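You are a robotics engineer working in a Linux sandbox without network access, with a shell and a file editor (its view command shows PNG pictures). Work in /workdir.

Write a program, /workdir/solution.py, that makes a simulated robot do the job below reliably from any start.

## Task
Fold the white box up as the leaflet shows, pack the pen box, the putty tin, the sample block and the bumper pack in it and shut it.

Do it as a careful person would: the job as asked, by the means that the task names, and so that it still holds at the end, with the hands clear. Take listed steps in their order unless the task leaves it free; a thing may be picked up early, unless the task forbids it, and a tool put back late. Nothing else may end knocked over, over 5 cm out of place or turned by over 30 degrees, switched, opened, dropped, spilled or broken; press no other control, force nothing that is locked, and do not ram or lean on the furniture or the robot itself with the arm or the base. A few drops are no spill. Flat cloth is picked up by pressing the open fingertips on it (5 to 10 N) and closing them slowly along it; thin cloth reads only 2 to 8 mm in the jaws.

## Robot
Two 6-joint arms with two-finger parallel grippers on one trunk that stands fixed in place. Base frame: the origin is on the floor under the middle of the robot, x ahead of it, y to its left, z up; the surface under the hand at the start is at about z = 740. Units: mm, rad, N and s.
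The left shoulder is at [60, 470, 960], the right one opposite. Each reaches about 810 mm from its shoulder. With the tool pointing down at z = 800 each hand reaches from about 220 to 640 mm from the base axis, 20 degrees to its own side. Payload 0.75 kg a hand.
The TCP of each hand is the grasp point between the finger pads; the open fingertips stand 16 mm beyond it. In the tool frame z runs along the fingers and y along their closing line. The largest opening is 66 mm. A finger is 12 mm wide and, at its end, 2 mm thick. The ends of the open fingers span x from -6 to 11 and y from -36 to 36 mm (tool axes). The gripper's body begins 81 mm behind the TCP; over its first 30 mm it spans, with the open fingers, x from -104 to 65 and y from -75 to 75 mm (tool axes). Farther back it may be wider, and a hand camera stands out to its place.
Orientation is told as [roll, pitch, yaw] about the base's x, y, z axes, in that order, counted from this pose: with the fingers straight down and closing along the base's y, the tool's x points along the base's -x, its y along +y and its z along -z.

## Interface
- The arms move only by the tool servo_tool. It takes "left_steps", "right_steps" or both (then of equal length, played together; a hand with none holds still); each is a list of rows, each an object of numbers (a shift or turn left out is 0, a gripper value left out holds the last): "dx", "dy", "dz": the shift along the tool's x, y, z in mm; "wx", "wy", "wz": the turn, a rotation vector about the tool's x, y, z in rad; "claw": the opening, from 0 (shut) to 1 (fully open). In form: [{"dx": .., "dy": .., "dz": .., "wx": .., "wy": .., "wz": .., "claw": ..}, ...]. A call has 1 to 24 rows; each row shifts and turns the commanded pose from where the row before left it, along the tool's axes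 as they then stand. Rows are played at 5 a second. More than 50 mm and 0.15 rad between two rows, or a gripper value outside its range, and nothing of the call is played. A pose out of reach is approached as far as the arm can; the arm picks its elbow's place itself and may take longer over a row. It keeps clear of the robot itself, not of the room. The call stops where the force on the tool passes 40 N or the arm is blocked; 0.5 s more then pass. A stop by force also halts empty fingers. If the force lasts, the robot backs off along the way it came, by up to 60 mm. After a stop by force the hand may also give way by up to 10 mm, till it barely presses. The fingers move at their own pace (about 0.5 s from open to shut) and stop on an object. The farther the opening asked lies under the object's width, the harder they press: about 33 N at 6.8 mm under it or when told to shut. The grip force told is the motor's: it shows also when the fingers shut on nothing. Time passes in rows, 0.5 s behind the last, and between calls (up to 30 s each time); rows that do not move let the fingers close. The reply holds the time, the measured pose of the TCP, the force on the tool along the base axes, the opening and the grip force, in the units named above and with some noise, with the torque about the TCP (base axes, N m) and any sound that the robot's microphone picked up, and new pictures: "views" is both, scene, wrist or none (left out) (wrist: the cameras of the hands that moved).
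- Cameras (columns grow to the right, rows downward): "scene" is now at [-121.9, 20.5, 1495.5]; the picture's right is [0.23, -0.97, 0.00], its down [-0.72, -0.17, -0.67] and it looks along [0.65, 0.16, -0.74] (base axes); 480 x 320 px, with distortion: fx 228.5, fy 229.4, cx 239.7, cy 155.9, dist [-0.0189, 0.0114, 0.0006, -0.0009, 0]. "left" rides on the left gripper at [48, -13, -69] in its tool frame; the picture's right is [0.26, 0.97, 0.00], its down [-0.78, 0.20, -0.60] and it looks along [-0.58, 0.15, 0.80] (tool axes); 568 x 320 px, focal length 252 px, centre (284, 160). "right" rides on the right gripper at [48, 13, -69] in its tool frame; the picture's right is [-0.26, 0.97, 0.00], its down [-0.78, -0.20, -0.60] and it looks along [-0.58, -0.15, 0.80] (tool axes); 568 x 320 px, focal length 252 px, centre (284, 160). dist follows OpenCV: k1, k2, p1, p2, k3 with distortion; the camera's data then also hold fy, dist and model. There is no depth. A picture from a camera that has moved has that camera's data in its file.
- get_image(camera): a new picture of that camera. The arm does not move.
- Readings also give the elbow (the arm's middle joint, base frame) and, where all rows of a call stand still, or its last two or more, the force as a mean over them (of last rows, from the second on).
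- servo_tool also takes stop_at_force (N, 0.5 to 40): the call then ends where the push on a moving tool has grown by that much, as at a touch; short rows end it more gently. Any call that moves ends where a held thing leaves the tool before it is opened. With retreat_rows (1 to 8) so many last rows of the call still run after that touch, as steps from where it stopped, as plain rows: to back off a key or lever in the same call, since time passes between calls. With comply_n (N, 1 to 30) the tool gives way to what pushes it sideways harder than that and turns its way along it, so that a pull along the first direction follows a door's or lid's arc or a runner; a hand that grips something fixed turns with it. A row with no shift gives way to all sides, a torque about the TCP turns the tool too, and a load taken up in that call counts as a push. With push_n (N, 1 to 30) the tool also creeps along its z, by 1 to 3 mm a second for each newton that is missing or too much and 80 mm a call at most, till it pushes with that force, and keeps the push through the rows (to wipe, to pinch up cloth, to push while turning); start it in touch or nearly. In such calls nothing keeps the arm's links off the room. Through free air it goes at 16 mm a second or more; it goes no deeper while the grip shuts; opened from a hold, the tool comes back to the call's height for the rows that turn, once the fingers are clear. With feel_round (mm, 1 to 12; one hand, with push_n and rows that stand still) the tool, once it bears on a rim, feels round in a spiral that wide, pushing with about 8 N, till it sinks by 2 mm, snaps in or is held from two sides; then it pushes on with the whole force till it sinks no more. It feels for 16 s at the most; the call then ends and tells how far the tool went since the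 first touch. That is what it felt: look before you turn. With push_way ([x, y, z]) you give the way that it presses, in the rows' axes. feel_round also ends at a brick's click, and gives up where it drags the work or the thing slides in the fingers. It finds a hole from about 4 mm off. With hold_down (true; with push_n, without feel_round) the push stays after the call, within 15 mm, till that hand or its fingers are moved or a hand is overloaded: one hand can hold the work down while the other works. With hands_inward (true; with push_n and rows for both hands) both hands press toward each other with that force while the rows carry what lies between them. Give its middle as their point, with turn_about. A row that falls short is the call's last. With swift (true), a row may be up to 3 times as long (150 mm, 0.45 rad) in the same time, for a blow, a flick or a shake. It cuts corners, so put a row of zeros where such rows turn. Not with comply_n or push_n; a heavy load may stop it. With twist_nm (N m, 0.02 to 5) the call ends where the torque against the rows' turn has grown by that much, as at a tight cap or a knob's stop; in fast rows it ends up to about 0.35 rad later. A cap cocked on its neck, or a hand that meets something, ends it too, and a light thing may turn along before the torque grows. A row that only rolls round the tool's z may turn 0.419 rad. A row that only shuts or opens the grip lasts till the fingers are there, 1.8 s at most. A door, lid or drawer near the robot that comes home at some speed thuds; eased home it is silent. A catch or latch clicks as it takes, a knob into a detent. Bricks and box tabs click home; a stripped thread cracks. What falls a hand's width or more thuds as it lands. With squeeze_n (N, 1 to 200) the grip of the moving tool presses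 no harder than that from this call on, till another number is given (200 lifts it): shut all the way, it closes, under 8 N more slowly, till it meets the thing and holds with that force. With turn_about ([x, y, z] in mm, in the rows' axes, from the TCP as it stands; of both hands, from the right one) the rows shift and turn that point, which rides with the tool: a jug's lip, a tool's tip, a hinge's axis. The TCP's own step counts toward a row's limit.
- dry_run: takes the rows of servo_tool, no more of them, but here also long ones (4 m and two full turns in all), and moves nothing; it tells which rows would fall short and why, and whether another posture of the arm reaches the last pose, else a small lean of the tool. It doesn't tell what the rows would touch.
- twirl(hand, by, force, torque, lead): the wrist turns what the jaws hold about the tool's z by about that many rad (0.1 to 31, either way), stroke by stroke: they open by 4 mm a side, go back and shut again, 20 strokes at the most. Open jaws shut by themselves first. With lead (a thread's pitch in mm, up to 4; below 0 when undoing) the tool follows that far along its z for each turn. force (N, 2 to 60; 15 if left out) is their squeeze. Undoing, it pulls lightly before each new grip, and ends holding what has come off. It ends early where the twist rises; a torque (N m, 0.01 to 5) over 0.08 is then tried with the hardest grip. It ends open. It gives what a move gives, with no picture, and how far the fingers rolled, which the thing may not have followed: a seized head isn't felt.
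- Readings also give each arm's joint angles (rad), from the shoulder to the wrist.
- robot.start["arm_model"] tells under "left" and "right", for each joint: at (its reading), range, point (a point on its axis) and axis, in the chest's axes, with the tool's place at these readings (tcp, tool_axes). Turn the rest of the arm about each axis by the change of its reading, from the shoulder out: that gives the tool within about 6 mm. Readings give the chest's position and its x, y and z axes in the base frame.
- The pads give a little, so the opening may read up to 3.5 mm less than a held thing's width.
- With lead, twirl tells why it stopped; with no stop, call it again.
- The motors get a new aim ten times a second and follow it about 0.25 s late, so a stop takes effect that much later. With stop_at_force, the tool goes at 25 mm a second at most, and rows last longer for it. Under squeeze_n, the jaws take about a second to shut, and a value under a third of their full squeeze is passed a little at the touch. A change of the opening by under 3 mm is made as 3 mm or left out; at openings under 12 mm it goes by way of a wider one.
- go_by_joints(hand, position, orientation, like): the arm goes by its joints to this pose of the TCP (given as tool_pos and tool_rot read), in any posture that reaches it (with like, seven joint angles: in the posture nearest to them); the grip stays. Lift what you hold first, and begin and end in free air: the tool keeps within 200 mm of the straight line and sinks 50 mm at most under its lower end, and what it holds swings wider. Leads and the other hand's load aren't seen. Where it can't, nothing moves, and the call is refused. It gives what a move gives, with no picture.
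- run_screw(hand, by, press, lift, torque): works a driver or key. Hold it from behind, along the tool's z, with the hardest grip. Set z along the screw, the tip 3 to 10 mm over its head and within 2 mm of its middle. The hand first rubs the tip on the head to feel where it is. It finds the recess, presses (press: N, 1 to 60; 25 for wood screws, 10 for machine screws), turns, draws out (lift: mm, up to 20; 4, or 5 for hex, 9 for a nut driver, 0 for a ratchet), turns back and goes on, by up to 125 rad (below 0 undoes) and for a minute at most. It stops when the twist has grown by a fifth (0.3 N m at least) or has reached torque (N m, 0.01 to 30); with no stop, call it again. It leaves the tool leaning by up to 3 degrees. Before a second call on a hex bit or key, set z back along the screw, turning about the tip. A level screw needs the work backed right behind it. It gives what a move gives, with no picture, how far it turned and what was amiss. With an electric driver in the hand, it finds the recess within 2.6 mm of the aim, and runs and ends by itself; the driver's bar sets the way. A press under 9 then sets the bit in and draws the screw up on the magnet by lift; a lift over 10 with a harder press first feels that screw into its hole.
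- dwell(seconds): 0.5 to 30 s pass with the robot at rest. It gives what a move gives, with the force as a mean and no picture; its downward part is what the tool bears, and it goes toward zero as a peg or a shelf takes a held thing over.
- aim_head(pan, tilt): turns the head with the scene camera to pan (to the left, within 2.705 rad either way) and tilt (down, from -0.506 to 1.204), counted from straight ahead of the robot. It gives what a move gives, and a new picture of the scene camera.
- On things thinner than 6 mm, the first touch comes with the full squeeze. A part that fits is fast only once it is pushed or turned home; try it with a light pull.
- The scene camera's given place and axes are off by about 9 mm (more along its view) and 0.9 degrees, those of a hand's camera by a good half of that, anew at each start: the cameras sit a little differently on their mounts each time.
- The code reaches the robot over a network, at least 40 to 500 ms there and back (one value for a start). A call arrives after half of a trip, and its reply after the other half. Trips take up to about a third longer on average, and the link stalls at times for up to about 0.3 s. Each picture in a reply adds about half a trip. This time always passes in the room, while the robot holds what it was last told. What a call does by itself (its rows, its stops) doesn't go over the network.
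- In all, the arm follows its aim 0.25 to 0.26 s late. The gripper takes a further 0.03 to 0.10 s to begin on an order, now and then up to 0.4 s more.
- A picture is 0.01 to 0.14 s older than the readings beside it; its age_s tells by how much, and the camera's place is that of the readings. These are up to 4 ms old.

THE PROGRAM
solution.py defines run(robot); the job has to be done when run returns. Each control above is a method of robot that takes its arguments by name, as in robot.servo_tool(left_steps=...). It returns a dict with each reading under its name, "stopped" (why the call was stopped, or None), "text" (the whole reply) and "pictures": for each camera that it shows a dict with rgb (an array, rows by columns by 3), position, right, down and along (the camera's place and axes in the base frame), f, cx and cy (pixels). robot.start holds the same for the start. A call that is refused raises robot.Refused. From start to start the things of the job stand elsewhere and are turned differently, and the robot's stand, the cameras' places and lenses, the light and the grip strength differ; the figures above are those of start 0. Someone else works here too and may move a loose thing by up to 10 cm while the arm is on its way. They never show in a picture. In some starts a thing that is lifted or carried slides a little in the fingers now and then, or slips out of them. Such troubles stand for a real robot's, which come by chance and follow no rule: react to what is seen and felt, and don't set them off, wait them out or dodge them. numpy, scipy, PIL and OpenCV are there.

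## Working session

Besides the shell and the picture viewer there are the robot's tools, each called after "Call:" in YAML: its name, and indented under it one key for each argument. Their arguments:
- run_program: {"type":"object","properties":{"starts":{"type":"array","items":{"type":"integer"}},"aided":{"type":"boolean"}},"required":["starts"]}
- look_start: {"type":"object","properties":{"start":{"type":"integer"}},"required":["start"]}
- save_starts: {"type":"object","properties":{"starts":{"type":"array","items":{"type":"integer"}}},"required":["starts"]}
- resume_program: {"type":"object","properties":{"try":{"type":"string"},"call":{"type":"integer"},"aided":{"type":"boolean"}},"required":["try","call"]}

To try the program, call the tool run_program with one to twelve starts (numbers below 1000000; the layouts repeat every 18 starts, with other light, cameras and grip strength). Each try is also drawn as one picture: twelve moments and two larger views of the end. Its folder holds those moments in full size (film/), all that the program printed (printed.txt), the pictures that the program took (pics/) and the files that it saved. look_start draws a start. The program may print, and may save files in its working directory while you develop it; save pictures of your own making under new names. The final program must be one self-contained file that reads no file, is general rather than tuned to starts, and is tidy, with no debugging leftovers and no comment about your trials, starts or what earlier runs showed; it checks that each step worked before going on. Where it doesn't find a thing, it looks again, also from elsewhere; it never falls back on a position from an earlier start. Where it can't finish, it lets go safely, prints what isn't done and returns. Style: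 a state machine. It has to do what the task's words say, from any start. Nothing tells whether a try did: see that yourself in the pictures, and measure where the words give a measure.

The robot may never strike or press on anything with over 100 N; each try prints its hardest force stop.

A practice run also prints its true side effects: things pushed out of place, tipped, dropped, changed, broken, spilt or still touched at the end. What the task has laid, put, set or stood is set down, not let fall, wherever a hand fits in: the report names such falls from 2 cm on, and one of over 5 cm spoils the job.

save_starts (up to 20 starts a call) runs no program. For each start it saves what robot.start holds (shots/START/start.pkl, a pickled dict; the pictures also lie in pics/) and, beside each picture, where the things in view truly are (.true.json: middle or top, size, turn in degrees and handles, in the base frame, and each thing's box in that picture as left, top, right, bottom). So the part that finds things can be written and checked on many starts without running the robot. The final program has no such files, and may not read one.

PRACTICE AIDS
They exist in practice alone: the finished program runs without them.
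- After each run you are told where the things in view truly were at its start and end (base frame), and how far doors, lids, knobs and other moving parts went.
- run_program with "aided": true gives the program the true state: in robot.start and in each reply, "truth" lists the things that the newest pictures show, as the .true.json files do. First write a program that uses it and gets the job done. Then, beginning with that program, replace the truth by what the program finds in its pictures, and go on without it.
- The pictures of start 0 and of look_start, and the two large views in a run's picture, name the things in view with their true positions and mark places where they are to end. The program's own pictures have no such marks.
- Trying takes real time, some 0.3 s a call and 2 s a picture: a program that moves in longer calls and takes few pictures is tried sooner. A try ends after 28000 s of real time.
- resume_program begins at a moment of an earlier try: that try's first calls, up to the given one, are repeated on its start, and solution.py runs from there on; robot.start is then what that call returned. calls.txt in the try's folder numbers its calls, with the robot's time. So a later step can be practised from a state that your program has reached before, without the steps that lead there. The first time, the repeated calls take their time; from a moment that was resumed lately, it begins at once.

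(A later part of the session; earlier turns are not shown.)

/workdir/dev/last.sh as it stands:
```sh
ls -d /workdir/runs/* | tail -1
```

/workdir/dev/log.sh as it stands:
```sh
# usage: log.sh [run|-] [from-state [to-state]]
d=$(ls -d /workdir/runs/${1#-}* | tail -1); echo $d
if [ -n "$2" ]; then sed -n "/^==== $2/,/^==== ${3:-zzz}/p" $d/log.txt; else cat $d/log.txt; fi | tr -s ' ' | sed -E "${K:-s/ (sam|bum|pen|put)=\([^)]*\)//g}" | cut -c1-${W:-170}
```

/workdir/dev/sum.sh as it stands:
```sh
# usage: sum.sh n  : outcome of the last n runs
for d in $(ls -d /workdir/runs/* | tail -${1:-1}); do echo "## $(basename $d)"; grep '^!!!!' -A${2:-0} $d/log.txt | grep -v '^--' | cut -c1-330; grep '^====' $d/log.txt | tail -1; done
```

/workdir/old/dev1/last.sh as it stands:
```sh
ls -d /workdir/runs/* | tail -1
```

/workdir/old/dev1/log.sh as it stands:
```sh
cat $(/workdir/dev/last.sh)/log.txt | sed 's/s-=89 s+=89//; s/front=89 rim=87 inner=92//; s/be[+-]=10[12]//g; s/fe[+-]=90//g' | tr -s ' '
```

```bash
cd /workdir; bash dev/sum.sh 12
```

```text
## 107_start25
==== end call 628 t 1282 ns=92 fs=89 nfe=90 ffe=90 nbe=91 fbe=90 nw=95 fw=97 front=89 rim=91 inner=88 back=88 lid=92 flap=87 B=(411,-17,y1,t0)
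## 107_start34
!!!! lock_front 332 Trouble("the tabs haven't clicked home") ['lock_front:1849', 'require:35'] ns=88 fs=88 nfe=90 ffe=90 front=90 rim=70 inner=108 B=(411,-6,y0,t0)
==== end call 760 t 1429 ns=89 fs=89 nfe=90 ffe=90 nbe=90 fbe=90 nw=95 fw=97 front=89 rim=90 inner=89 back=88 lid=93 flap=87 B=(408,-7,y-3,t0)
## 107_start37
==== end call 610 t 1131 fs=89 ns=89 ffe=90 nfe=90 fbe=89 nbe=90 fw=92 nw=90 front=89 rim=91 inner=88 back=88 lid=93 flap=87 B=(415,9,y-179,t0)
## 107_start42
!!!! raise_near_side 129 Slipped('stopped in row 18 (left hand): the held thing left the tool; the commanded pose is now the measured one') ['raise_near_side:1659', 'follow:383', 'play:368'] ns=14 fs=19 fw=4 B=(471,-20,y-1,t0)
!!!! roll_front 324 Trouble('the inner wall is not rolled over the ears') ['roll_front:1814', 'require:35'] ns=88 fs=88 nfe=89 ffe=89 front=81 rim=76 inner=34 back=-2 B=(411,-23,y3,t2)
==== end call 754 t 1416 ns=89 fs=89 nfe=90 ffe=90 nbe=90 fbe=89 nw=93 fw=97 front=89 rim=90 inner=89 back=88 lid=93 flap=87 B=(402,-11,y1,t0)
## 107_start43
!!!! raise_near_side 115 Slipped('stopped in row 22 (right hand): the held thing left the tool; the commanded pose is now the measured one') ['raise_near_side:1659', 'follow:383', 'play:368'] ns=16 fs=18 B=(465,-13,y1,t0)
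!!!! roll_front 310 Trouble('the inner wall is not rolled over the ears') ['roll_front:1814', 'require:35'] ns=87 fs=86 nfe=101 ffe=88 front=81 rim=69 inner=36 back=-2 B=(384,-1,y7,t4)
!!!! roll_front 319 Trouble('the box is not to be seen') ['take_stock:2242', 'require:35'] ns=59 fs=67 nfe=78 ffe=69 front=28 rim=48 inner=14 back=-2 B=(204,599,y10,t31)
!!!! roll_front 326 Trouble('the box is not to be seen') ['take_stock:2242', 'require:35'] ns=59 fs=67 nfe=78 ffe=69 front=27 rim=48 inner=14 back=-3 lid=-2 B=(201,596,y11,t32)
!!!! roll_front 333 Trouble('the box is not to be seen') ['take_stock:2242', 'require:35'] ns=59 fs=67 nfe=78 ffe=69 front=27 rim=46 inner=14 back=-2 lid=-2 B=(198,593,y11,t34)
==== roll_front call 239 t 500 ns=56 fs=62 nfe=78 ffe=69 front=15 rim=62 inner=6 B=(417,-9,y1,t0)
## 107_start44
!!!! clear_table 78 Slipped('stopped in row 1 (left hand): the held thing left the tool; the commanded pose is now the measured one') ['clear_table:2156', 'carry:2085', 'travel:1193'] B=(387,-92,y2,t0)
==== end call 654 t 1336 ns=89 fs=89 nfe=90 ffe=90 nbe=90 fbe=90 nw=93 fw=97 front=89 rim=91 inner=88 back=88 lid=94 flap=86 B=(400,-8,y-2,t0)
## 107_start45
==== end call 614 t 1217 ns=89 fs=89 nfe=90 ffe=90 nbe=90 fbe=90 nw=92 fw=98 front=89 rim=91 inner=88 back=88 lid=93 flap=86 B=(401,-20,y-3,t0)
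## 107_start46
!!!! pack 469 Trouble('the sample block is not in the jaws') ['pack:2188', 'carry:2083', 'take_up:2074'] ns=89 fs=89 nfe=90 ffe=90 nbe=101 fbe=101 nw=93 fw=97 front=89 rim=91 inner=88 back=22 lid=15 flap=57 B=(414,-12,y1,t0)
==== end call 649 t 1296 ns=89 fs=89 nfe=90 ffe=90 nbe=89 fbe=89 nw=92 fw=97 front=89 rim=91 inner=88 back=88 lid=93 flap=87 B=(412,-16,y-1,t0)
## 107_start47
!!!! clear_table 55 Trouble('the pen box is not in the jaws') ['clear_table:2156', 'carry:2083', 'take_up:2074'] B=(441,-53,y27,t0)
==== end call 620 t 1168 ns=89 fs=89 nfe=90 ffe=90 nbe=90 fbe=90 nw=94 fw=96 front=89 rim=90 inner=89 back=88 lid=92 flap=87 B=(414,-19,y0,t0)
## 107_start49
==== end call 625 t 1233 ns=90 fs=89 nfe=90 ffe=90 nbe=90 fbe=90 nw=94 fw=98 front=89 rim=92 inner=88 back=88 lid=93 flap=87 B=(413,-15,y-1,t0)
## 107_start50
==== end call 660 t 1232 ns=89 fs=89 nfe=90 ffe=90 nbe=90 fbe=90 nw=93 fw=96 front=89 rim=90 inner=89 back=88 lid=93 flap=87 B=(410,-23,y-1,t0)
## 107_start51
!!!! pack 461 Slipped('stopped in row 6 (right hand): the held thing left the tool; the commanded pose is now the measured one') ['pack:2188', 'carry:2083', 'take_up:2077'] ns=89 fs=89 nfe=90 ffe=90 nbe=101 fbe=101 nw=92 fw=96 front=89 rim=91 inner=88 back=28 lid=8 flap=60 B=(417,-7,y1,t0)
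==== end call 639 t 1207 ns=91 fs=89 nfe=90 ffe=90 nbe=91 fbe=90 nw=92 fw=96 front=89 rim=91 inner=88 back=88 lid=93 flap=86 B=(417,-10,y-1,t0)
```

View /workdir/runs/107_start43/film.png

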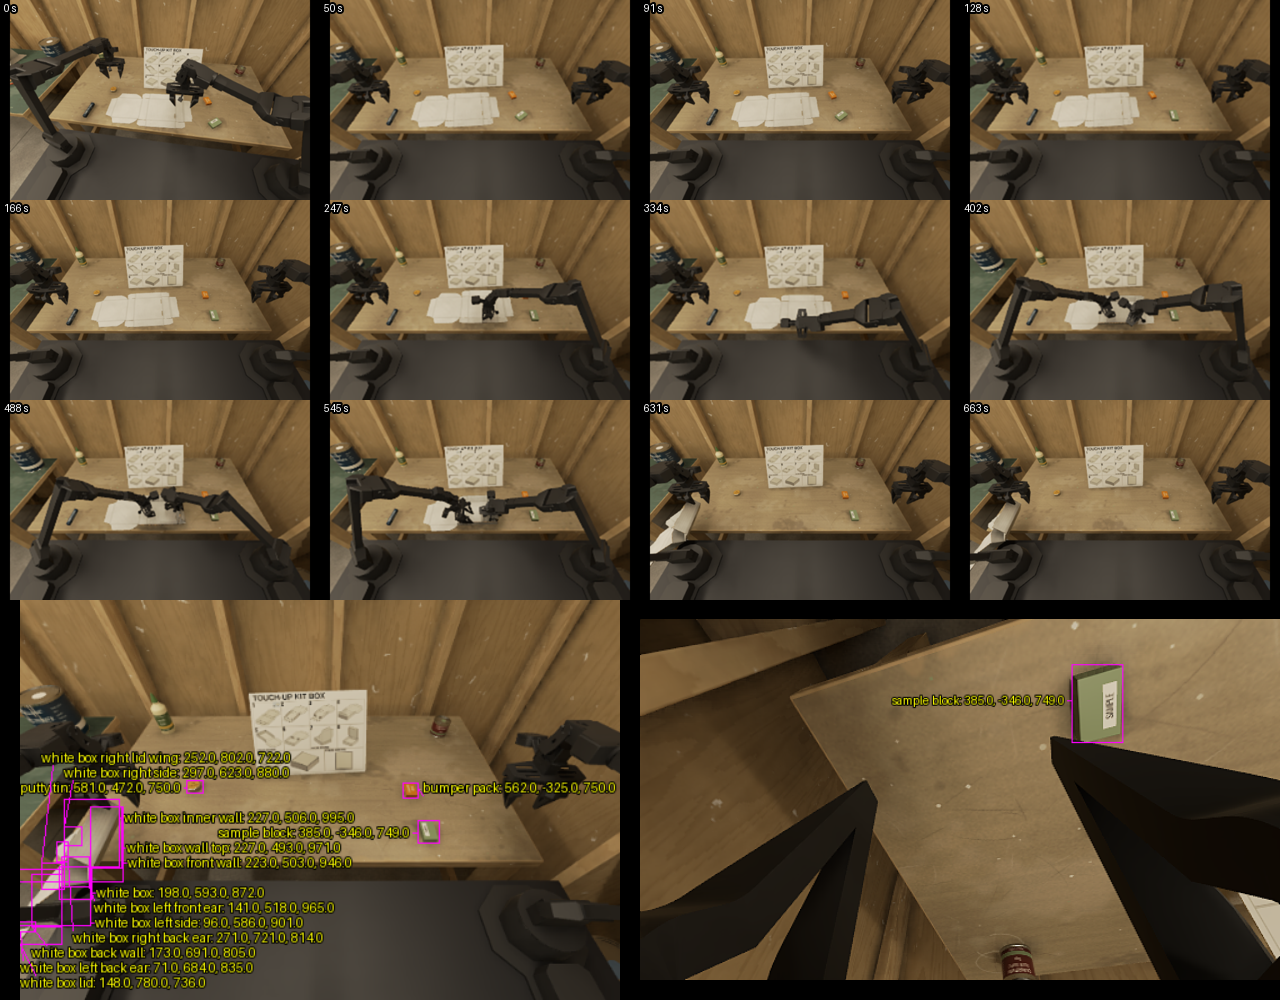

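```bash
cd /workdir; bash dev/log.sh 107_start43 roll_front | head -110
```

```text
/workdir/runs/107_start43
==== roll_front call 239 t 500 ns=56 fs=62 nfe=78 ffe=69 front=15 rim=62 inner=6 B=(417,-9,y1,t0)
 best l roll_front.clamping [-36, 1] 1.0
 240 L10 0,58,78 e1,2,-1 F0,0,-3 o66 g0 
 241 L22 -75,53,79 e-1,0,-1 F0,0,1 o66 g0 
 242 L9 -99,57,67 e-1,1,-2 F0,-1,1 o66 g0 
 243 L8 -99,56,10 e0,0,0 F-2,2,3 o66 g0 
 244 L3 -98,56,9 e0,0,0 P0,0,-22 F2,-3,22 o66 g0 
 245 L1 -99,56,8 e0,0,-1 P0,0,-27 F3,-3,24 o66 g0 
 246 L1 -99,56,8 e0,0,-1 P0,0,-30 F3,-4,27 o66 g0 
 247 get_image [l F3,-4,27] 
 look s87 e-0.7,1.2,0.1 
 best r roll_front.raising [-1] 0.41
 250 R8 -29,-143,92 e1,-1,-2 F3,2,-2 o66 g0 
 251 R5 -30,-143,58 e0,-1,-1 F0,0,1 o66 g0 
 252 R2 -30,-132,22 e0,0,0 F-2,0,1 o66 g0 
 253 R2 -31,-109,21 e-1,2,0 P0,0,-1 F-2,-3,3 o66 g0 
 254 R1 -31,-109,27 e-1,-1,-3 P0,0,-1 F-1,0,-5 o66 g0 front=22
 255 R2 -31,-103,37 e-1,-2,-4 P0,0,1 F-2,-2,-4 o66 g0 front=35
 256 R5 -30,-93,40 e0,-3,-2 P0,0,3 F-4,-4,-3 o66 g0 ffe=70 front=51 rim=61
 257 L7 -84,60,8 e-5,4,1 P0,0,-27 F-6,7,32 o26 g0 [r F-4,-5,-1] ns=91 nfe=88 ffe=69 front=48 B=(414,-4,y2,t0)
 258 L1 -83,61,7 e-4,5,0 P0,0,-21 F-6,8,29 o26 g0 
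 259 R4 -29,-86,40 e1,-5,-1 P0,0,3 F-5,-7,0 o66 g0 [l F-6,6,28] ffe=75 front=57 rim=60
 260 R4 -28,-76,42 e2,-2,3 P1,2,1 F-5,-7,3 o66 g0 nfe=89 ffe=87 front=69 rim=59
 261 R3 -26,-70,39 e4,-2,3 P2,4,-1 F-2,-8,4 o66 g0 ffe=96 front=77 rim=57 B=(415,-4,y2,t0)
 262 R2 -26,-67,36 e4,-1,1 P2,5,-3 F-2,-7,2 o66 g0 ffe=102 front=82 rim=55
 263 R6 -28,-65,6 e2,0,0 P2,5,-22 F1,-3,22 o66 g0 front=84 rim=53
 264 R5 -28,-63,6 e2,2,0 P0,1,-24 F5,4,20 o60 g8 fs=63 nfe=90 ffe=110 front=88 rim=52
 265 R1 -28,-63,6 e2,2,0 P0,1,-30 F5,4,25 o60 g9 
 266 L9 -98,56,12 e1,0,1 F3,-3,-1 o66 g0 [r F3,3,27] ns=77 nfe=100 front=89 rim=51 B=(415,-5,y2,t0)
 267 L7 -98,54,76 e1,-1,0 F-1,0,-2 o66 g0 nfe=101
 look s27 e-4.7,-1.5,-0.2 ns:85/77 nfe:90/101
 look s27 e-5.3,-0.9,-0.2 ns:86/77 nfe:90/101
 best l roll_front.poking.<lambda> [20, 0, 0] 1.0
 271 L22 112,53,64 e1,0,1 F-6,5,0 o0 g19 ns=76 rim=50
 272 L3 133,61,67 e0,1,1 F-6,5,1 o0 g19 nfe=102
 273 L4 134,60,37 e1,0,1 F1,0,2 o0 g19 
 274 L2 124,63,38 e4,3,2 P0,0,-1 F7,-4,-2 o0 g19 fs=72 ffe=105 front=90
 275 L1 116,63,40 e4,3,4 P0,-1,-1 F7,-4,0 o0 g20 fs=80 ffe=97
 276 L1 112,63,41 e6,3,5 P0,-2,-3 F6,-3,2 o0 g19 ns=75 fs=86 ffe=92
 277 L1 107,63,42 e6,3,6 P0,-2,-3 F6,-3,2 o0 g20 fs=92 nfe=103 ffe=90
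 278 L1 107,64,41 e10,4,5 P0,-2,-3 F11,-6,-1 o0 g20 
 279 L1 107,64,41 e10,4,5 P-1,-1,-4 F9,-3,6 o0 g19 B=(414,-5,y2,t0)
 280 dwell [l F9,-1,6] 
 281 L11 112,60,72 e1,0,1 F0,0,-2 o0 g19 fs=88 nfe=104
 best l roll_front.poking.<lambda> [20, 0, -45] 1.0
 282 L15 -135,61,63 e-2,1,-3 F0,0,1 o0 g19 ns=74
 283 L4 -134,60,36 e-1,0,0 F0,-1,2 o0 g20 
 284 L2 -119,60,36 e0,0,0 F-1,4,1 o0 g20 
 285 L1 -111,59,37 e1,-1,1 F-2,3,2 o0 g19 
 286 L1 -109,59,37 e-4,-1,1 P0,1,1 F-5,7,5 o0 g20 ns=75
 287 L1 -103,59,37 e-2,-1,1 P1,-1,-1 F-5,5,6 o0 g19 ns=84 nfe=94
 288 L1 -96,58,38 e0,-2,2 P2,-1,-2 F-4,4,6 o0 g19 ns=92 nfe=90
 289 L1 -96,58,37 e1,-2,1 P1,0,-2 F-3,0,10 o0 g19 [r F6,4,24] 
 290 dwell [l F-2,-1,6] [r F4,4,27] fs=87
 291 L11 -112,59,71 e0,-1,0 F0,0,-1 o0 g19 ns=87
 best l roll_front.poking.<lambda> [50, -30, -60] 0.45
 292 L21 59,-70,96 e-1,1,-1 F-4,4,2 o0 g19 ns=76 nfe=103
 293 L3 60,-71,78 e0,0,1 F-3,4,2 o0 g20 nfe=104
 294 L1 60,-68,72 e0,-3,4 P1,-2,-1 F1,-3,3 o0 g19 fs=88 nfe=107 ffe=91 rim=55 inner=9
 295 L2 60,-63,62 e0,-3,6 P-1,1,-1 F0,-4,4 o0 g19 ns=79 nfe=112 rim=63 inner=12
 296 L1 61,-63,56 e1,-4,12 P-1,1,-2 F-5,6,10 o0 g19 ns=82 nfe=115 rim=66 inner=15
 297 L1 64,-65,48 e4,-2,14 P1,-1,-6 F-7,9,16 o0 g19 ns=92 fs=89 nfe=119 ffe=90 rim=83
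 298 L1 68,-69,48 e8,-2,20 P2,-2,-6 F-6,11,18 o0 g20 nfe=118 rim=84 inner=14
 299 L1 70,-74,48 e10,-2,24 P2,-3,-6 F-7,12,18 o0 g19 [r F2,2,28] nfe=117 front=89 rim=86 inner=13
 300 L1 71,-75,47 e11,-1,25 P2,-4,-5 F-13,22,24 o0 g19 [r F-0,-3,32] nfe=115 ffe=89 front=88 rim=88 inner=11
 301 R5 -23,-75,3 e1,5,0 P0,0,-18 F4,8,18 o48 g22 [l F-4,6,18] nfe=110 front=84 rim=90 inner=14 B=(414,-6,y2,t0)
 302 R4 -24,-79,3 e0,11,0 P0,0,-18 F8,13,14 o48 g20 [l F-0,-1,14] fs=90 nfe=106 front=81 rim=91 inner=15 B=(411,-8,y3,t0)
 303 L7 51,-59,56 e-10,-10,-11 F8,-20,-13 o0 g19 [r F-3,15,17] ns=89 fs=87 nfe=104 front=82 rim=74 inner=32 B=(389,8,y7,t2)
 304 R1 -44,-62,9 e-20,29,7 P0,0,-10 F-2,18,4 o47 g24 ns=88 fs=86 rim=72 inner=33 back=1 B=(390,7,y7,t4)
 305 R1 -44,-62,10 e-19,31,8 P0,0,-10 F-1,18,5 o47 g24 nfe=103 B=(390,8,y7,t5)
 306 R1 -44,-62,11 e-20,32,9 P0,0,-10 F0,19,5 o47 g24 rim=71 inner=34 B=(389,7,y7,t5)
 307 R1 -45,-63,10 e-20,31,8 P0,0,-10 F-1,18,4 o47 g24 ffe=88
 308 dwell [r F-1,19,5] nfe=102 rim=70 inner=35
 309 R4 -42,-62,12 e-18,32,10 F-3,12,1 o47 g23 front=81 inner=36 B=(391,7,y7,t6)
 310 R6 -45,-71,55 e-20,23,-7 F-1,14,-9 o47 g23 ns=87 nfe=101 rim=69 back=-2 lid=-1 B=(384,-1,y7,t4)
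!!!! roll_front 310 Trouble('the inner wall is not rolled over the ears') ['roll_front:1814', 'require:35'] ns=87 fs=86 nfe=101 ffe=88 front=81 rim=69 inner=36 back=-2 B=
 311 L5 53,-70,101 e4,-2,7 F4,-5,-3 o0 g20 B=(386,-4,y8,t5)
 312 R4 -41,-73,62 e1,1,-1 F-3,-4,1 o47 g23 ns=86 nfe=93 front=74 rim=70 back=2 B=(386,-4,y8,t9)
 313 R4 -41,-73,62 e0,1,0 F-2,-3,0 o61 g0 ns=81 fs=83 nfe=91 ffe=86 front=73 rim=69 inner=24 B=(387,-5,y8,t11)
 314 R12 -61,-77,143 e-1,-1,-1 F0,0,-2 o61 g0 nfe=92 ffe=88 front=74 B=(381,-11,y7,t12)
 315 L22 -98,497,243 e0,3,0 F3,0,0 o66 g0 heard: thud ns=59 fs=67 nfe=78 ffe=69 front=36 rim=40 inner=12 back=1 lid=1 B=(204,598,y10,t32)
 316 go_by_joints front=28 rim=48 inner=14 back=-2 lid=-1 B=(204,600,y11,t31)
 317 R19 -125,-465,243 e0,1,0 F2,1,0 o66 g0 B=(204,599,y10,t31)
!!!! roll_front 319 Trouble('the box is not to be seen') ['take_stock:2242', 'require:35'] ns=59 fs=67 nfe=78 ffe=69 front=28 rim=48 inner=14 back=-2 B=(204,599,y10,t31)
 320 L1 -97,488,242 e0,0,0 F1,1,1 o66 g0 front=29
 321 R1 -132,-467,239 e0,0,-1 F1,0,1 o66 g0 
 322 L2 -99,493,243 e0,0,0 F0,0,-2 o66 g0 front=31 rim=45 back=-1 B=(203,603,y9,t31)
 323 go_by_joints front=27 rim=47 back=-3 lid=-2 B=(201,596,y11,t32)
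 324 R2 -125,-466,242 e0,1,-1 F0,0,-2 o66 g0 rim=48
!!!! roll_front 326 Trouble('the box is not to be seen') ['take_stock:2242', 'require:35'] ns=59 fs=67 nfe=78 ffe=69 front=27 rim=48 inner=14 back=-3 lid=-2 B=(201,596,y1
 327 L1 -97,488,241 e-1,0,-2 F-2,1,-2 o66 g0 B=(200,595,y11,t32)
 328 R1 -131,-467,239 e0,0,0 F0,0,2 o66 g0 front=28 rim=47
 329 L2 -99,493,242 e0,0,-1 F2,1,0 o66 g0 front=27 rim=42 inner=13 back=-2 B=(198,590,y10,t39)
 330 go_by_joints rim=46 inner=14 B=(198,593,y11,t34)
 331 R2 -126,-467,243 e-1,0,0 F-1,0,-2 o66 g0 
!!!! roll_front 333 Trouble('the box is not to be seen') ['take_stock:2242', 'require:35'] ns=59 fs=67 nfe=78 ffe=69 front=27 rim=46 inner=14 back=-2 lid=-2 B=(198,593,y1
 334 get_image B=(198,593,y10,t34)
```

```bash
cd /workdir; cat src/70*
```

```text
# ---------------------------------------------------------------- states: folding

FRONT_HOLD, BACK_HOLD = (0, -38), (-5, 62)


def hold_front(job):
    hold(job, job.hands()[0], FRONT_HOLD, (45, 35), (30,))


def pinning(box, along, tilt, lean, flip):
    """The keys that set the shut fingers on the flat far side."""
    key = Across(box.crease("far side"), -along, lean, flip).key(BOTH, (-18, 1.5), tilt, 0.0, standing=True, box=box)
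    return [key, key.shifted(50 * UP)]


def tipping(box, station, along, tilt, lean, flip):
    """The keys that pry the blank up about the far crease, scoop up its near edge and grip it,
    and turn the near side up while they take the box to its station."""
    def far_crease(box):
        return Across(box.crease("near side") @ Pose((SPAN, 0, 0)), along, lean, flip)

    across, width, lift = far_crease(box), SPAN + WALL, 44.0
    yield from prying(across, width, box)
    yield from (across.key(OUTER, (inward - width, -1.2), tilt, standing=True, box=box) for inward in (-16, 9))
    for angle, tilt in np.linspace((4, tilt), (lift, 40), 6)[1:]:
        yield across.key(OUTER, under(section((angle, width), off=-1.5), tilt, GRIP), tilt, box=box)
    yield across.key(BOTH, section((lift, width - GRIP)), 42, 0.0, box=box)
    for part, base, side in ((0.3, 32, 30), (0.6, 20, 58), (0.85, 9, 80), (1, 2, 94), (1, 0.7, 108), (1, 0.7, 123),
                             (1, 0.7, 75)):
        moved = box.moved(box.place + part * (station - box.place))
        yield far_crease(moved).key(BOTH, section((base, SPAN), (side, WALL - GRIP)), 90 - base - side, 0.0, box=moved)


PINNING = (0, -10), LEANS[2:], FLIPS
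TIPPING = (36, 28), UPRIGHT_FIRST[:-2], FLIPS


def first_place(box):
    """A place near the blank's, and turned as it is, that is out from under the deck and in reach of both hands."""
    x, _, yaw = box.place
    nearest = max(np.interp(abs(deg(yaw)), (5, 18), (442, 415)), x - box.pose()(EDGE_POINT)[:, 0].min() + DECK_FRONT + 12)
    return vec(np.clip(x, nearest, 470), np.clip(2.5 * deg(yaw), -35, 30), yaw)


def bring_blank(job):
    """Drag the flat blank with the fingertips to where it can be lifted."""
    if job.box.angles["near side"] > 12:
        return stand_sides
    _, arm = job.hands()
    for _ in range(5):
        job.rest(job.other(arm))
        job.rest(arm)
        job.find_blank()
        shift = first_place(job.box) - job.box.place
        if abs(shift[0]) < 10 and abs(shift[1]) < 25:
            return raise_near_side
        drag(job, arm, [job.box.pose()((0, y, 1.5)) for y in (60, 120, 190)], shift, 14, JAW)
        job.box = job.box.moved(job.box.place + shift)
    raise Trouble("the blank doesn't slide")


def raise_near_side(job):
    """With the far side pinned, pry the blank up and grip its near side; turn that up and set the box in place."""
    rig, best = job.rig, (0.0, None, None)
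    for pin, along in itertools.product(job.hands(), (0, 30, -30, 60, -60)):
        pinned = functools.partial(pinning, job.box, along)
        tipped = functools.partial(tipping, job.box, job.station, along)
        ease, _ = job.obstacles(pin).easiest(pinned, PINNING)
        if ease > best[0] + 0.1:
            ease = min(ease, job.obstacles(job.other(pin)).easiest(tipped, TIPPING, best[0])[0])
        if ease > best[0] + 0.1:
            best = (ease, pin, along)
    _, pin, along = best
    require(pin, "there is no room to lift the blank")
    arm = job.other(pin)
    job.approach(pin, job.plan(pin, functools.partial(pinning, job.box, along), *PINNING)[0])
    rig.follow(pin, pin.key(push=-20 * UP))
    rig.press(pin, 23)
    pin.holding = "far side"
    job.look(arm=arm, at=(-80, along, 0))
    keys = job.plan(arm, functools.partial(tipping, job.box, job.station, along), *TIPPING)
    pry(job, arm, keys[:10])
    keys = keys[10:]
    rig.follow(arm, keys[0].shifted(20 * UP), keys[0], step=12)
    scoop(job, arm, *keys[:2])
    rig.follow(arm, *keys[2:7], step=10)
    rig.follow(arm, keys[7], step=5, squeeze_n=200)
    pinch(job, arm, "near side")
    rig.wait(2)
    job.box.angles.update({"base": 44, "far side": 44})
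    job.rest(pin)
    rig.follow(arm, *keys[8:-1], step=12)
    rig.wait(7)
    rig.follow(arm, keys[-4], keys[-1], step=14)
    rig.grip(arm, 30)
    rig.follow(arm, arm.key().drawn(50), step=25)
    job.box = job.box.moved(job.station).folded({"base": 0, "near side": 68, "far side": 20})
    angles = job.look(*SIDES, arm=arm)
    job.rest(arm)
    require(angles["near side"] > 50, "the near side doesn't stand")
    return stand_sides


def stand_sides(job):
    """Fold up the sides that don't stand yet; lifting the blank has left the far one a little off the table."""
    arm, holder = job.hands()
    for name in SIDES:
        if job.box.angles[name] <= 50:
            hold(job, holder, BACK_HOLD)
            job.look(name, arm=arm, at=0.75 * PANELS[name][1] + (0, -60, 10))
            hook_side(job, arm, name)
            angles = job.look(*SIDES, arm=arm, at=(0, -100, 20))
            require(angles[name] > 50, f"the {name} doesn't stand")
            fetch_box(job)
    return fold_front_ears


def fold_front_ears(job):
    arm, holder = job.hands()
    hold(job, holder, BACK_HOLD)
    for name in FRONT_EARS:
        if job.box.angles[name] < 55:
            fold_ear(job, arm, name, 125)
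            job.box.angles[name] = 72
    angles = job.look(*SIDES, *FRONT_EARS, arm=arm, at=(0, -90, 20))
    require(all(angles[name] > 55 for name in FRONT_EARS), "a front ear is not folded in")
    return crease_rim


def crease_rim(job):
    """Lift the blank so that a finger gets under its front end; then grip the rim and bend its crease."""
    if job.box.angles["rim"] + job.box.angles["inner"] > 40:
        return roll_front
    rig, (arm, helper) = job.rig, job.hands()

    def stroke(lean, flip):
        across = Across(job.box.crease("front"), 0, lean, flip)
        keys = [across.key(OUTER, (u, -1.2), 45, standing=True) for u in (-121, -91)]
        keys += [across.key(OUTER, section((front, 49.1), (8, beyond), off=off), 45)
                 for front, beyond, off in ((15, 37, -6), (25, 20, -6), (32, 1.5, -2))]
        keys.append(across.key(BOTH, section((32, 49.1), (8, 1.5)), 45, 0.0))
        return keys + [across.key(BOTH, section((front, 49.1), (rim, 1.5)), 85 - front - rim, 0.0) for front, rim in (
            (26, 30), (20, 50), (14, 70), (10, 90), (8, 105), (8, 114), (12, 85), (18, 60))]

    job.rest(arm)
    gripped = grip_wall(job, helper, "near side", -30, LEANS, 16)
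    rig.follow(helper, helper.key().shifted(42 * UP))
    option = job.best(arm, stroke, UPRIGHT_FIRST, FLIPS)
    keys = stroke(*option)
    job.approach(arm, keys[0].shifted(3 * UP))
    rig.follow(arm, keys[1].shifted(3 * UP), keys[1].but(push=-10 * UP))
    rig.follow(helper, gripped.but(opening=None).shifted(15 * UP))
    rig.grip(helper, 30)
    rig.follow(helper, helper.key().drawn(45), step=12)
    hold(job, helper, BACK_HOLD)
    job.look()
    keys = stroke(*option)
    rig.follow(arm, arm.key(push=1.5 * (job.box.crease("front").R[:, 0] + UP)).shifted(8 * UP), *keys[2:5], step=10)
    rig.work(arm, keys[4], most=8)
    rig.follow(arm, keys[5], step=4.5, squeeze_n=200)
    pinch(job, arm, "rim")
    rig.work(arm, *keys[6:12], most=4)
    rig.wait(7)
    rig.work(arm, *keys[12:], most=2)
    rig.follow(arm, arm.key(opening=20, push=SLACK), arm.key(), arm.key(), arm.key().drawn(65), step=25)
    job.box.angles.update(front=15, rim=63)
    angles = job.look(*SIDES, "front", "rim", "inner", arm=arm, at=(0, -110, 20))
    require(angles["rim"] + angles["inner"] > 40, "the rim is not creased")
    return roll_front


def roll_front(job):
    """Stand the front wall up against the ears, push the sides upright, and roll the inner wall over the ears."""
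    if job.box.angles["front"] > 80 and job.box.angles["rim"] + job.box.angles["inner"] > 165:
        return lock_front
    rig, (arm, helper) = job.rig, job.hands()

    def clamping(lean, flip):
        across = Across(job.box.crease("near side"), 60, lean, flip)
        return [across.key(INNER, (28, 1.5), -8, opening, standing=True) for opening in (JAW, 26)]

    def raising(flip):
        crease, keys = job.box.crease("front"), []
        start = job.box.angles["front"]
        for angle in [start - 3] + [angle for angle in (25, 40, 55, 68, 78, 85, 89) if angle > min(start, 50)]:
            tilt = np.interp(angle, (40, 90), (35, -6))
            across = Across(crease, 30, np.interp(tilt, (-6, 10, 35), (-22, -10, -8)), flip)
            keys.append(across.key(OUTER, under(section((angle, 50), off=-1.5), tilt, 12), tilt))
        beside = keys[0].shifted(-22 * crease.R[:, 0])
        return [beside.shifted(crease.R @ (-10, 0, 38)), beside] + keys + [across.key(OUTER, (-2, 9), -6)]

    def poking(points):
        return lambda *slant: [tip_at(point, leaning(helper.name, points[0], *slant), opening=0.0) for point in points]

    astride, clamped = job.plan(helper, clamping, (-36, -28, -43, -20), FLIPS)
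    job.approach(helper, astride, 60 * UP)
    rig.follow(helper, astride.but(push=-22 * UP), squeeze_n=200)
    rig.press(helper, 27)
    job.look()
    flip, = job.best(arm, raising, FLIPS)
    keys, crease = raising(flip), job.box.crease("front")
    job.approach(arm, keys[0], 35 * UP)
    rig.follow(arm, keys[1], step=20)
    rig.work(arm, *keys[2:-5], most=6)
    rig.follow(helper, clamped.but(push=helper.push + 3 * UP), step=3)
    rig.press(helper, 27)
    rig.work(arm, *keys[-5:-1], most=6)
    rig.follow(arm, keys[-1], keys[-1].but(push=arm.push * (1, 1, 0) - 22 * UP))
    rig.follow(arm, arm.key(opening=56, push=crease.R[:, 0] - 24 * UP), *[arm.key()] * 3, squeeze_n=10)
    rig.press(arm, 27)
    rig.follow(helper, helper.key(push=-4 * UP), astride.shifted(2 * UP).but(push=SLACK), step=3)
    job.leave(helper, 65 * UP)
    job.box.angles.update({"near side": 88, "near front ear": 90, "far front ear": 105, "front": 90, "rim": 55})
    job.look()

    for name, along in ("far side", -60), ("near side", 60):
        keys = job.plan(helper, poking([job.box.crease(name)((u, along, 36)) for u in (-42, -28, -20, -14, -9, -5, -5)]),
                        (20, 30, 10, 40), (0, 15, -15, 30, -30), (0, 45, -45, 90))
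        job.approach(helper, keys[0], 30 * UP)
        rig.work(helper, *keys[1:], most=4)
        rig.wait(3)
        rig.follow(helper, keys[2].but(push=SLACK), keys[2].shifted(35 * UP), step=5)
        job.box.angles.update({name: 88, "far front ear": 90})

    roof = [job.box.folded({"rim": min(bend, 95), "inner": max(bend - 95, 0)}).frames()["inner"]((60, -182.3, -4))
            for bend in (48, 65, 85, 105, 125, 140, 152, 158)]
    keys = job.plan(helper, poking(roof), (45, 50, 40), (-20, -10, -30, 0), (-60, -80, 0, 100, 130))
    job.approach(helper, keys[0], 20 * UP)
    rig.work(helper, *keys[1:], most=7)

    def closing(opening):
        across = Across(job.box.crease("front"), 30, -22, flip)
        return across.key(INNER, (opening - 1.5, 1.5), -np.interp(opening, (10, 64), (0, 6)), opening, standing=True)

    off = job.box.pose().R @ ((arm.aim().p - closing(64).pose.p) @ job.box.pose().R * (1, 0, 1))
    for openings in ((58, 52, 46, 40), (34, 28, 24, 20)):
        with contextlib.suppress(Slipped):    # the wall may snap ahead of the finger
            rig.follow(arm, *(closing(gap).shifted(off).but(push=-18 * UP) for gap in openings), squeeze_n=200)
    job.leave(helper, crease.R @ (25, 0, 45))
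    for opening in (16, 12.5, 6, 0):
        with contextlib.suppress(Slipped):
            rig.follow(arm, closing(max(opening, 9.7)).shifted(off).but(opening=opening, push=-10 * UP))
    rig.wait(1)
    rolled = 6.5 < arm.opening() < 13
    rig.follow(arm, arm.key(opening=33, push=SLACK), arm.key(), arm.key())
    job.leave(arm, 60 * UP)
    require(rolled, "the inner wall is not rolled over the ears")
    job.box.angles.update(rim=80, inner=99)
    return lock_front


def lock_front(job):
    """Pinch the double wall and stroke it down, so that its tabs find their slots; press the rim till they click."""
    rig, (arm, helper) = job.rig, job.hands()
    job.look(*SIDES, arm=helper, at=(0, 0, 20))

    def pinching(lean, flip):
        return [Across(job.box.crease("front"), 0, lean, flip).key(BOTH, (3.3, 21), 0, 36)]

    def pressing(x, lean, flip):
        R = job.box.pose().R @ frame(vec(np.sin(rad(lean)), 0, -np.cos(rad(lean))), vec(flip, 0, 0))
        return [tip_at(job.box.pose()((x, -89, 56)), R, opening=0.0)]

    job.rest(helper)
    job.approach(arm, *job.plan(arm, pinching, (-10, -20, 0), FLIPS), 45 * UP)
    rig.grip(arm, 0.0, 14)
    rig.wait(1)
    with contextlib.suppress(Slipped):
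        rig.follow(arm, arm.key(push=-16 * UP).shifted(-2 * UP))
    rig.grip(arm, 30)
    job.leave(arm, 50 * UP)
    for x in (0, -40, 40):
        key, = job.plan(arm, pressing, (x,), (10, 20, 0), FLIPS)
        job.approach(arm, key, 15 * UP)
        rig.follow(arm, *(key.but(push=-force * UP).shifted(-4 * UP) for force in (6, 12, 18, 24)))
        rig.press(arm, 27)
        job.leave(arm, 40 * UP)
        if rig.clicks >= 2:
            break
    job.box.angles.update(front=89.4, rim=87.4, inner=92)
    angles = job.look(*SIDES, arm=helper, at=(0, 0, 20))
    require(rig.clicks, "the tabs haven't clicked home")
    require(all(angles[name] > 82 for name in SIDES), "the front wall doesn't hold the sides")
    return fold_back_ears


def fold_back_ears(job):
    _, arm = job.hands()
    job.rest(arm)
    hold_front(job)
    job.look(arm=arm, at=(0, 110, 20))
    for name in BACK_EARS:
        if job.box.angles[name] < 86:
            fold_ear(job, arm, name, 162)
            job.box.angles[name] = 94
    angles = job.look(*BACK_EARS, arm=arm, at=(0, 110, 20))
    require(all(angles[name] > 86 for name in BACK_EARS), "a back ear is not folded in")
    return raise_back


def raise_back(job):
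    """Pry the lid's end off the table, then swing lid and back wall up."""
    rig, (_, arm) = job.rig, job.hands()
    hold_front(job)
    angles = job.look("back", "lid", "flap", arm=arm, at=(0, 300, 10))
    if angles["back"] + angles["lid"] < 4:
        pry(job, arm, job.plan(arm, lambda *option: prying(Across(job.box.crease("lid"), 0, *option), 223.2, job.box),
                               UPRIGHT_FIRST, FLIPS))
        job.box.angles.update(lid=5)
        angles = job.look("back", "lid", "flap", arm=arm, at=(0, 300, 10))
        require(angles["back"] + angles["lid"] > 2.5, "the lid doesn't come off the table")
    if angles["back"] + angles["lid"] <= 30:
        sweep_lid(job, arm, 62, 44)
        angles = job.look("back", "lid", "flap", *WINGS, arm=arm, at=(0, 200, 80))
        require(angles["back"] + angles["lid"] > 30, "the back wall doesn't come up")
    return crease_wings


def crease_wings(job):
    _, arm = job.hands()
    hold_front(job)
    for name, peak in ("near wing", 112), ("far wing", 112), ("flap", 112):
        if job.box.angles[name] < 35:
            twist(job, arm, name, peak)
            angles = job.look("back", "lid", name, arm=arm, at=(0, 200, 80))
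            require(angles[name] > 35, f"the {name} is not creased")
    return fold_wings


def fold_wings(job):
    _, arm = job.hands()
    hold_front(job)
    for name in WINGS:
        if job.box.angles[name] < 84:
            press_over(job, arm, name, 160)
            angles = job.look("back", "lid", name, arm=arm, at=(0, 220, 20))
            require(angles[name] > 84, f"the {name} doesn't stay folded in")
    if job.box.angles["back"] < 12:
        sweep_lid(job, arm, 65, 30)
        angles = job.look("back", "lid", "flap", arm=arm, at=(0, 200, 60))
        require(angles["back"] > 12, "the back wall doesn't come up")
    return pack


def on_outside(box, name, beyond, R, side=0):
    """The key that lays a fingertip, or both, on the outer face of the lid or the flap, so far beyond its crease."""
    face = box.frames()[name]
    spot = face(PANELS[name][1] + (0, beyond, -1.5))
    return tip_at(spot, R, low_corner(R, JAW, side, -face.R[:, 2]), JAW, box=box)


def stand_lid(job):
    """With the box held by its near side, push the back wall upright and bend the lid's crease."""
    if job.box.angles["back"] > 40:
        return shut_lid
    rig, (holder, arm) = job.rig, job.hands()
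    job.rest(arm)
    job.look(arm=holder)
    grip_wall(job, holder, "near side", -45, (45, 36), 18)
    angles = job.look("back", "lid", "flap", arm=arm, at=(0, 180, 60))
    R = job.box.pose().R @ frame(vec(0, -np.sin(rad(55)), -np.cos(rad(55))), vec(1, 0, 0))
    way = [(angles["back"] - 8, angles["lid"], 160), (50, 25, 160), (68, 34, 150), (78, 36, 110), (86, 38, 70), (90, 42, 55)]
    way += [(75, 35, 55), (60, 25, 55), (40, 18, 55)]
    keys = [on_outside(job.box.folded({"back": back, "lid": lid}), "lid", beyond, R) for back, lid, beyond in way]
    job.approach(arm, keys[0], -30 * R[:, 2])
    rig.work(arm, *keys[1:6], most=3)
    rig.wait(7)
    rig.follow(arm, *(key.but(push=SLACK) for key in keys[6:]))
    rig.follow(arm, arm.key().drawn(30), step=20)
    rig.grip(holder, 20)
    rig.follow(holder, holder.key().drawn(70), step=25)
    job.box.angles.update(back=45, lid=18)
    angles = job.look("back", "lid", "flap", arm=holder, at=(0, 0, 30))
    require(angles["back"] > 28, "the lid doesn't stand up")
    return shut_lid


def shut_lid(job):
    """One hand swings the lid down with a finger on it and one on the back wall; the other tucks the flap in."""
    rig, (tucker, arm) = job.rig, job.hands()

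    def on_rim(y, z, **more):
        R = job.box.pose().R @ frame(vec(0, np.sin(rad(35)), -np.cos(rad(35))), vec(-1, 0, 0))
        return tip_at(job.box.pose()((0, y, z)), R, low_corner(R), JAW, **more)

    def tucking(flip):
        """One fingertip is on the lid; the other is before the flap and reaches so far in under its crease."""
        keys = []
        for lid, reach in [(job.box.angles["lid"] - 6, -30), (70, -28), *((70, reach) for reach in range(-18, 19, 6)),
                           (72, 18), (75, 16), (78, 14), (81, 12), (81, -4), (81, -24), (89.8, -24)]:
            crease = job.box.folded({"lid": lid}).crease("flap")
            R = crease.R @ frame(vec(23.5, 0, 37), vec(flip, 0, 0))
            keys.append(tip_at(crease((reach + 18.5, 0, 10.3)), R, opening=44))
        return keys

    def behind(back, lid, beyond, tilt):
        R = job.box.crease("back").R @ rot_y(-rad(tilt)) @ frame(-UP, vec(-1, 0, 0))
        return on_outside(job.box.folded({"back": back, "lid": lid}), "lid", beyond, R, INNER)

    def cornered(lid):
        below, bend = np.interp(lid, (50, 70), (16, 12)), rad(lid)
        beyond = np.sqrt(64 ** 2 - (below * np.sin(bend)) ** 2) - below * np.cos(bend) - 3 * np.tan(bend / 2) + 1
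        return behind(90, lid, beyond, deg(np.arctan2(below + beyond * np.cos(bend), beyond * np.sin(bend))))

    job.approach(tucker, on_rim(-93, 50.5))
    rig.follow(tucker, tucker.key(push=-12 * UP))
    back, lid = min(job.box.angles["back"], 70), min(job.box.angles["lid"], 32)
    job.approach(arm, behind(back - 10, lid - 5, 75, 52), 30 * job.box.pose().R[:, 1])
    rig.work(arm, behind(75, 30, 70, 52), behind(86, 40, 60, 52), cornered(52), cornered(60), most=3)
    rig.follow(tucker, on_rim(-93, 54, push=SLACK), on_rim(-150, 80))
    rig.work(arm, cornered(65), cornered(69), most=3)
    job.box.angles.update(back=90, lid=64)
    job.look("lid", "flap")
    keys = job.plan(tucker, tucking, FLIPS)
    job.approach(tucker, keys[0], -20 * keys[0].pose.R[:, 2])
    rig.follow(tucker, keys[1], step=5)
    rig.work(tucker, *keys[2:-3], most=9)
    rig.follow(tucker, keys[-3].but(push=SLACK), keys[-2], step=5)
    job.box.angles.update(lid=81, flap=93)
    angles = job.look("back", "lid", "flap")
    require(angles["lid"] > 85 or angles["lid"] + angles["flap"] > 158, "the flap is not behind the front wall")
    rig.follow(tucker, keys[-1], step=5)
    rig.follow(arm, Key(arm.pose(), push=SLACK), Key(arm.pose()).drawn(50))
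    rig.wait(8)
    job.leave(tucker)
    job.box.angles.update(lid=90, flap=90)
    return inspect


def inspect(job):
    """With the hands clear, see that the lid stays down."""
    for arm in job.arms:
        job.rest(arm)
    job.rig.wait(10)
    angles = job.look("lid", "flap", arm=job.hands()[0], at=(0, -70, 40), shapes=shapes_of(LID))
    job.rest(job.hands()[0])
    require(angles["back"] > 84 and angles["back"] + angles["lid"] > 176, "the lid doesn't stay shut")
    return None
```

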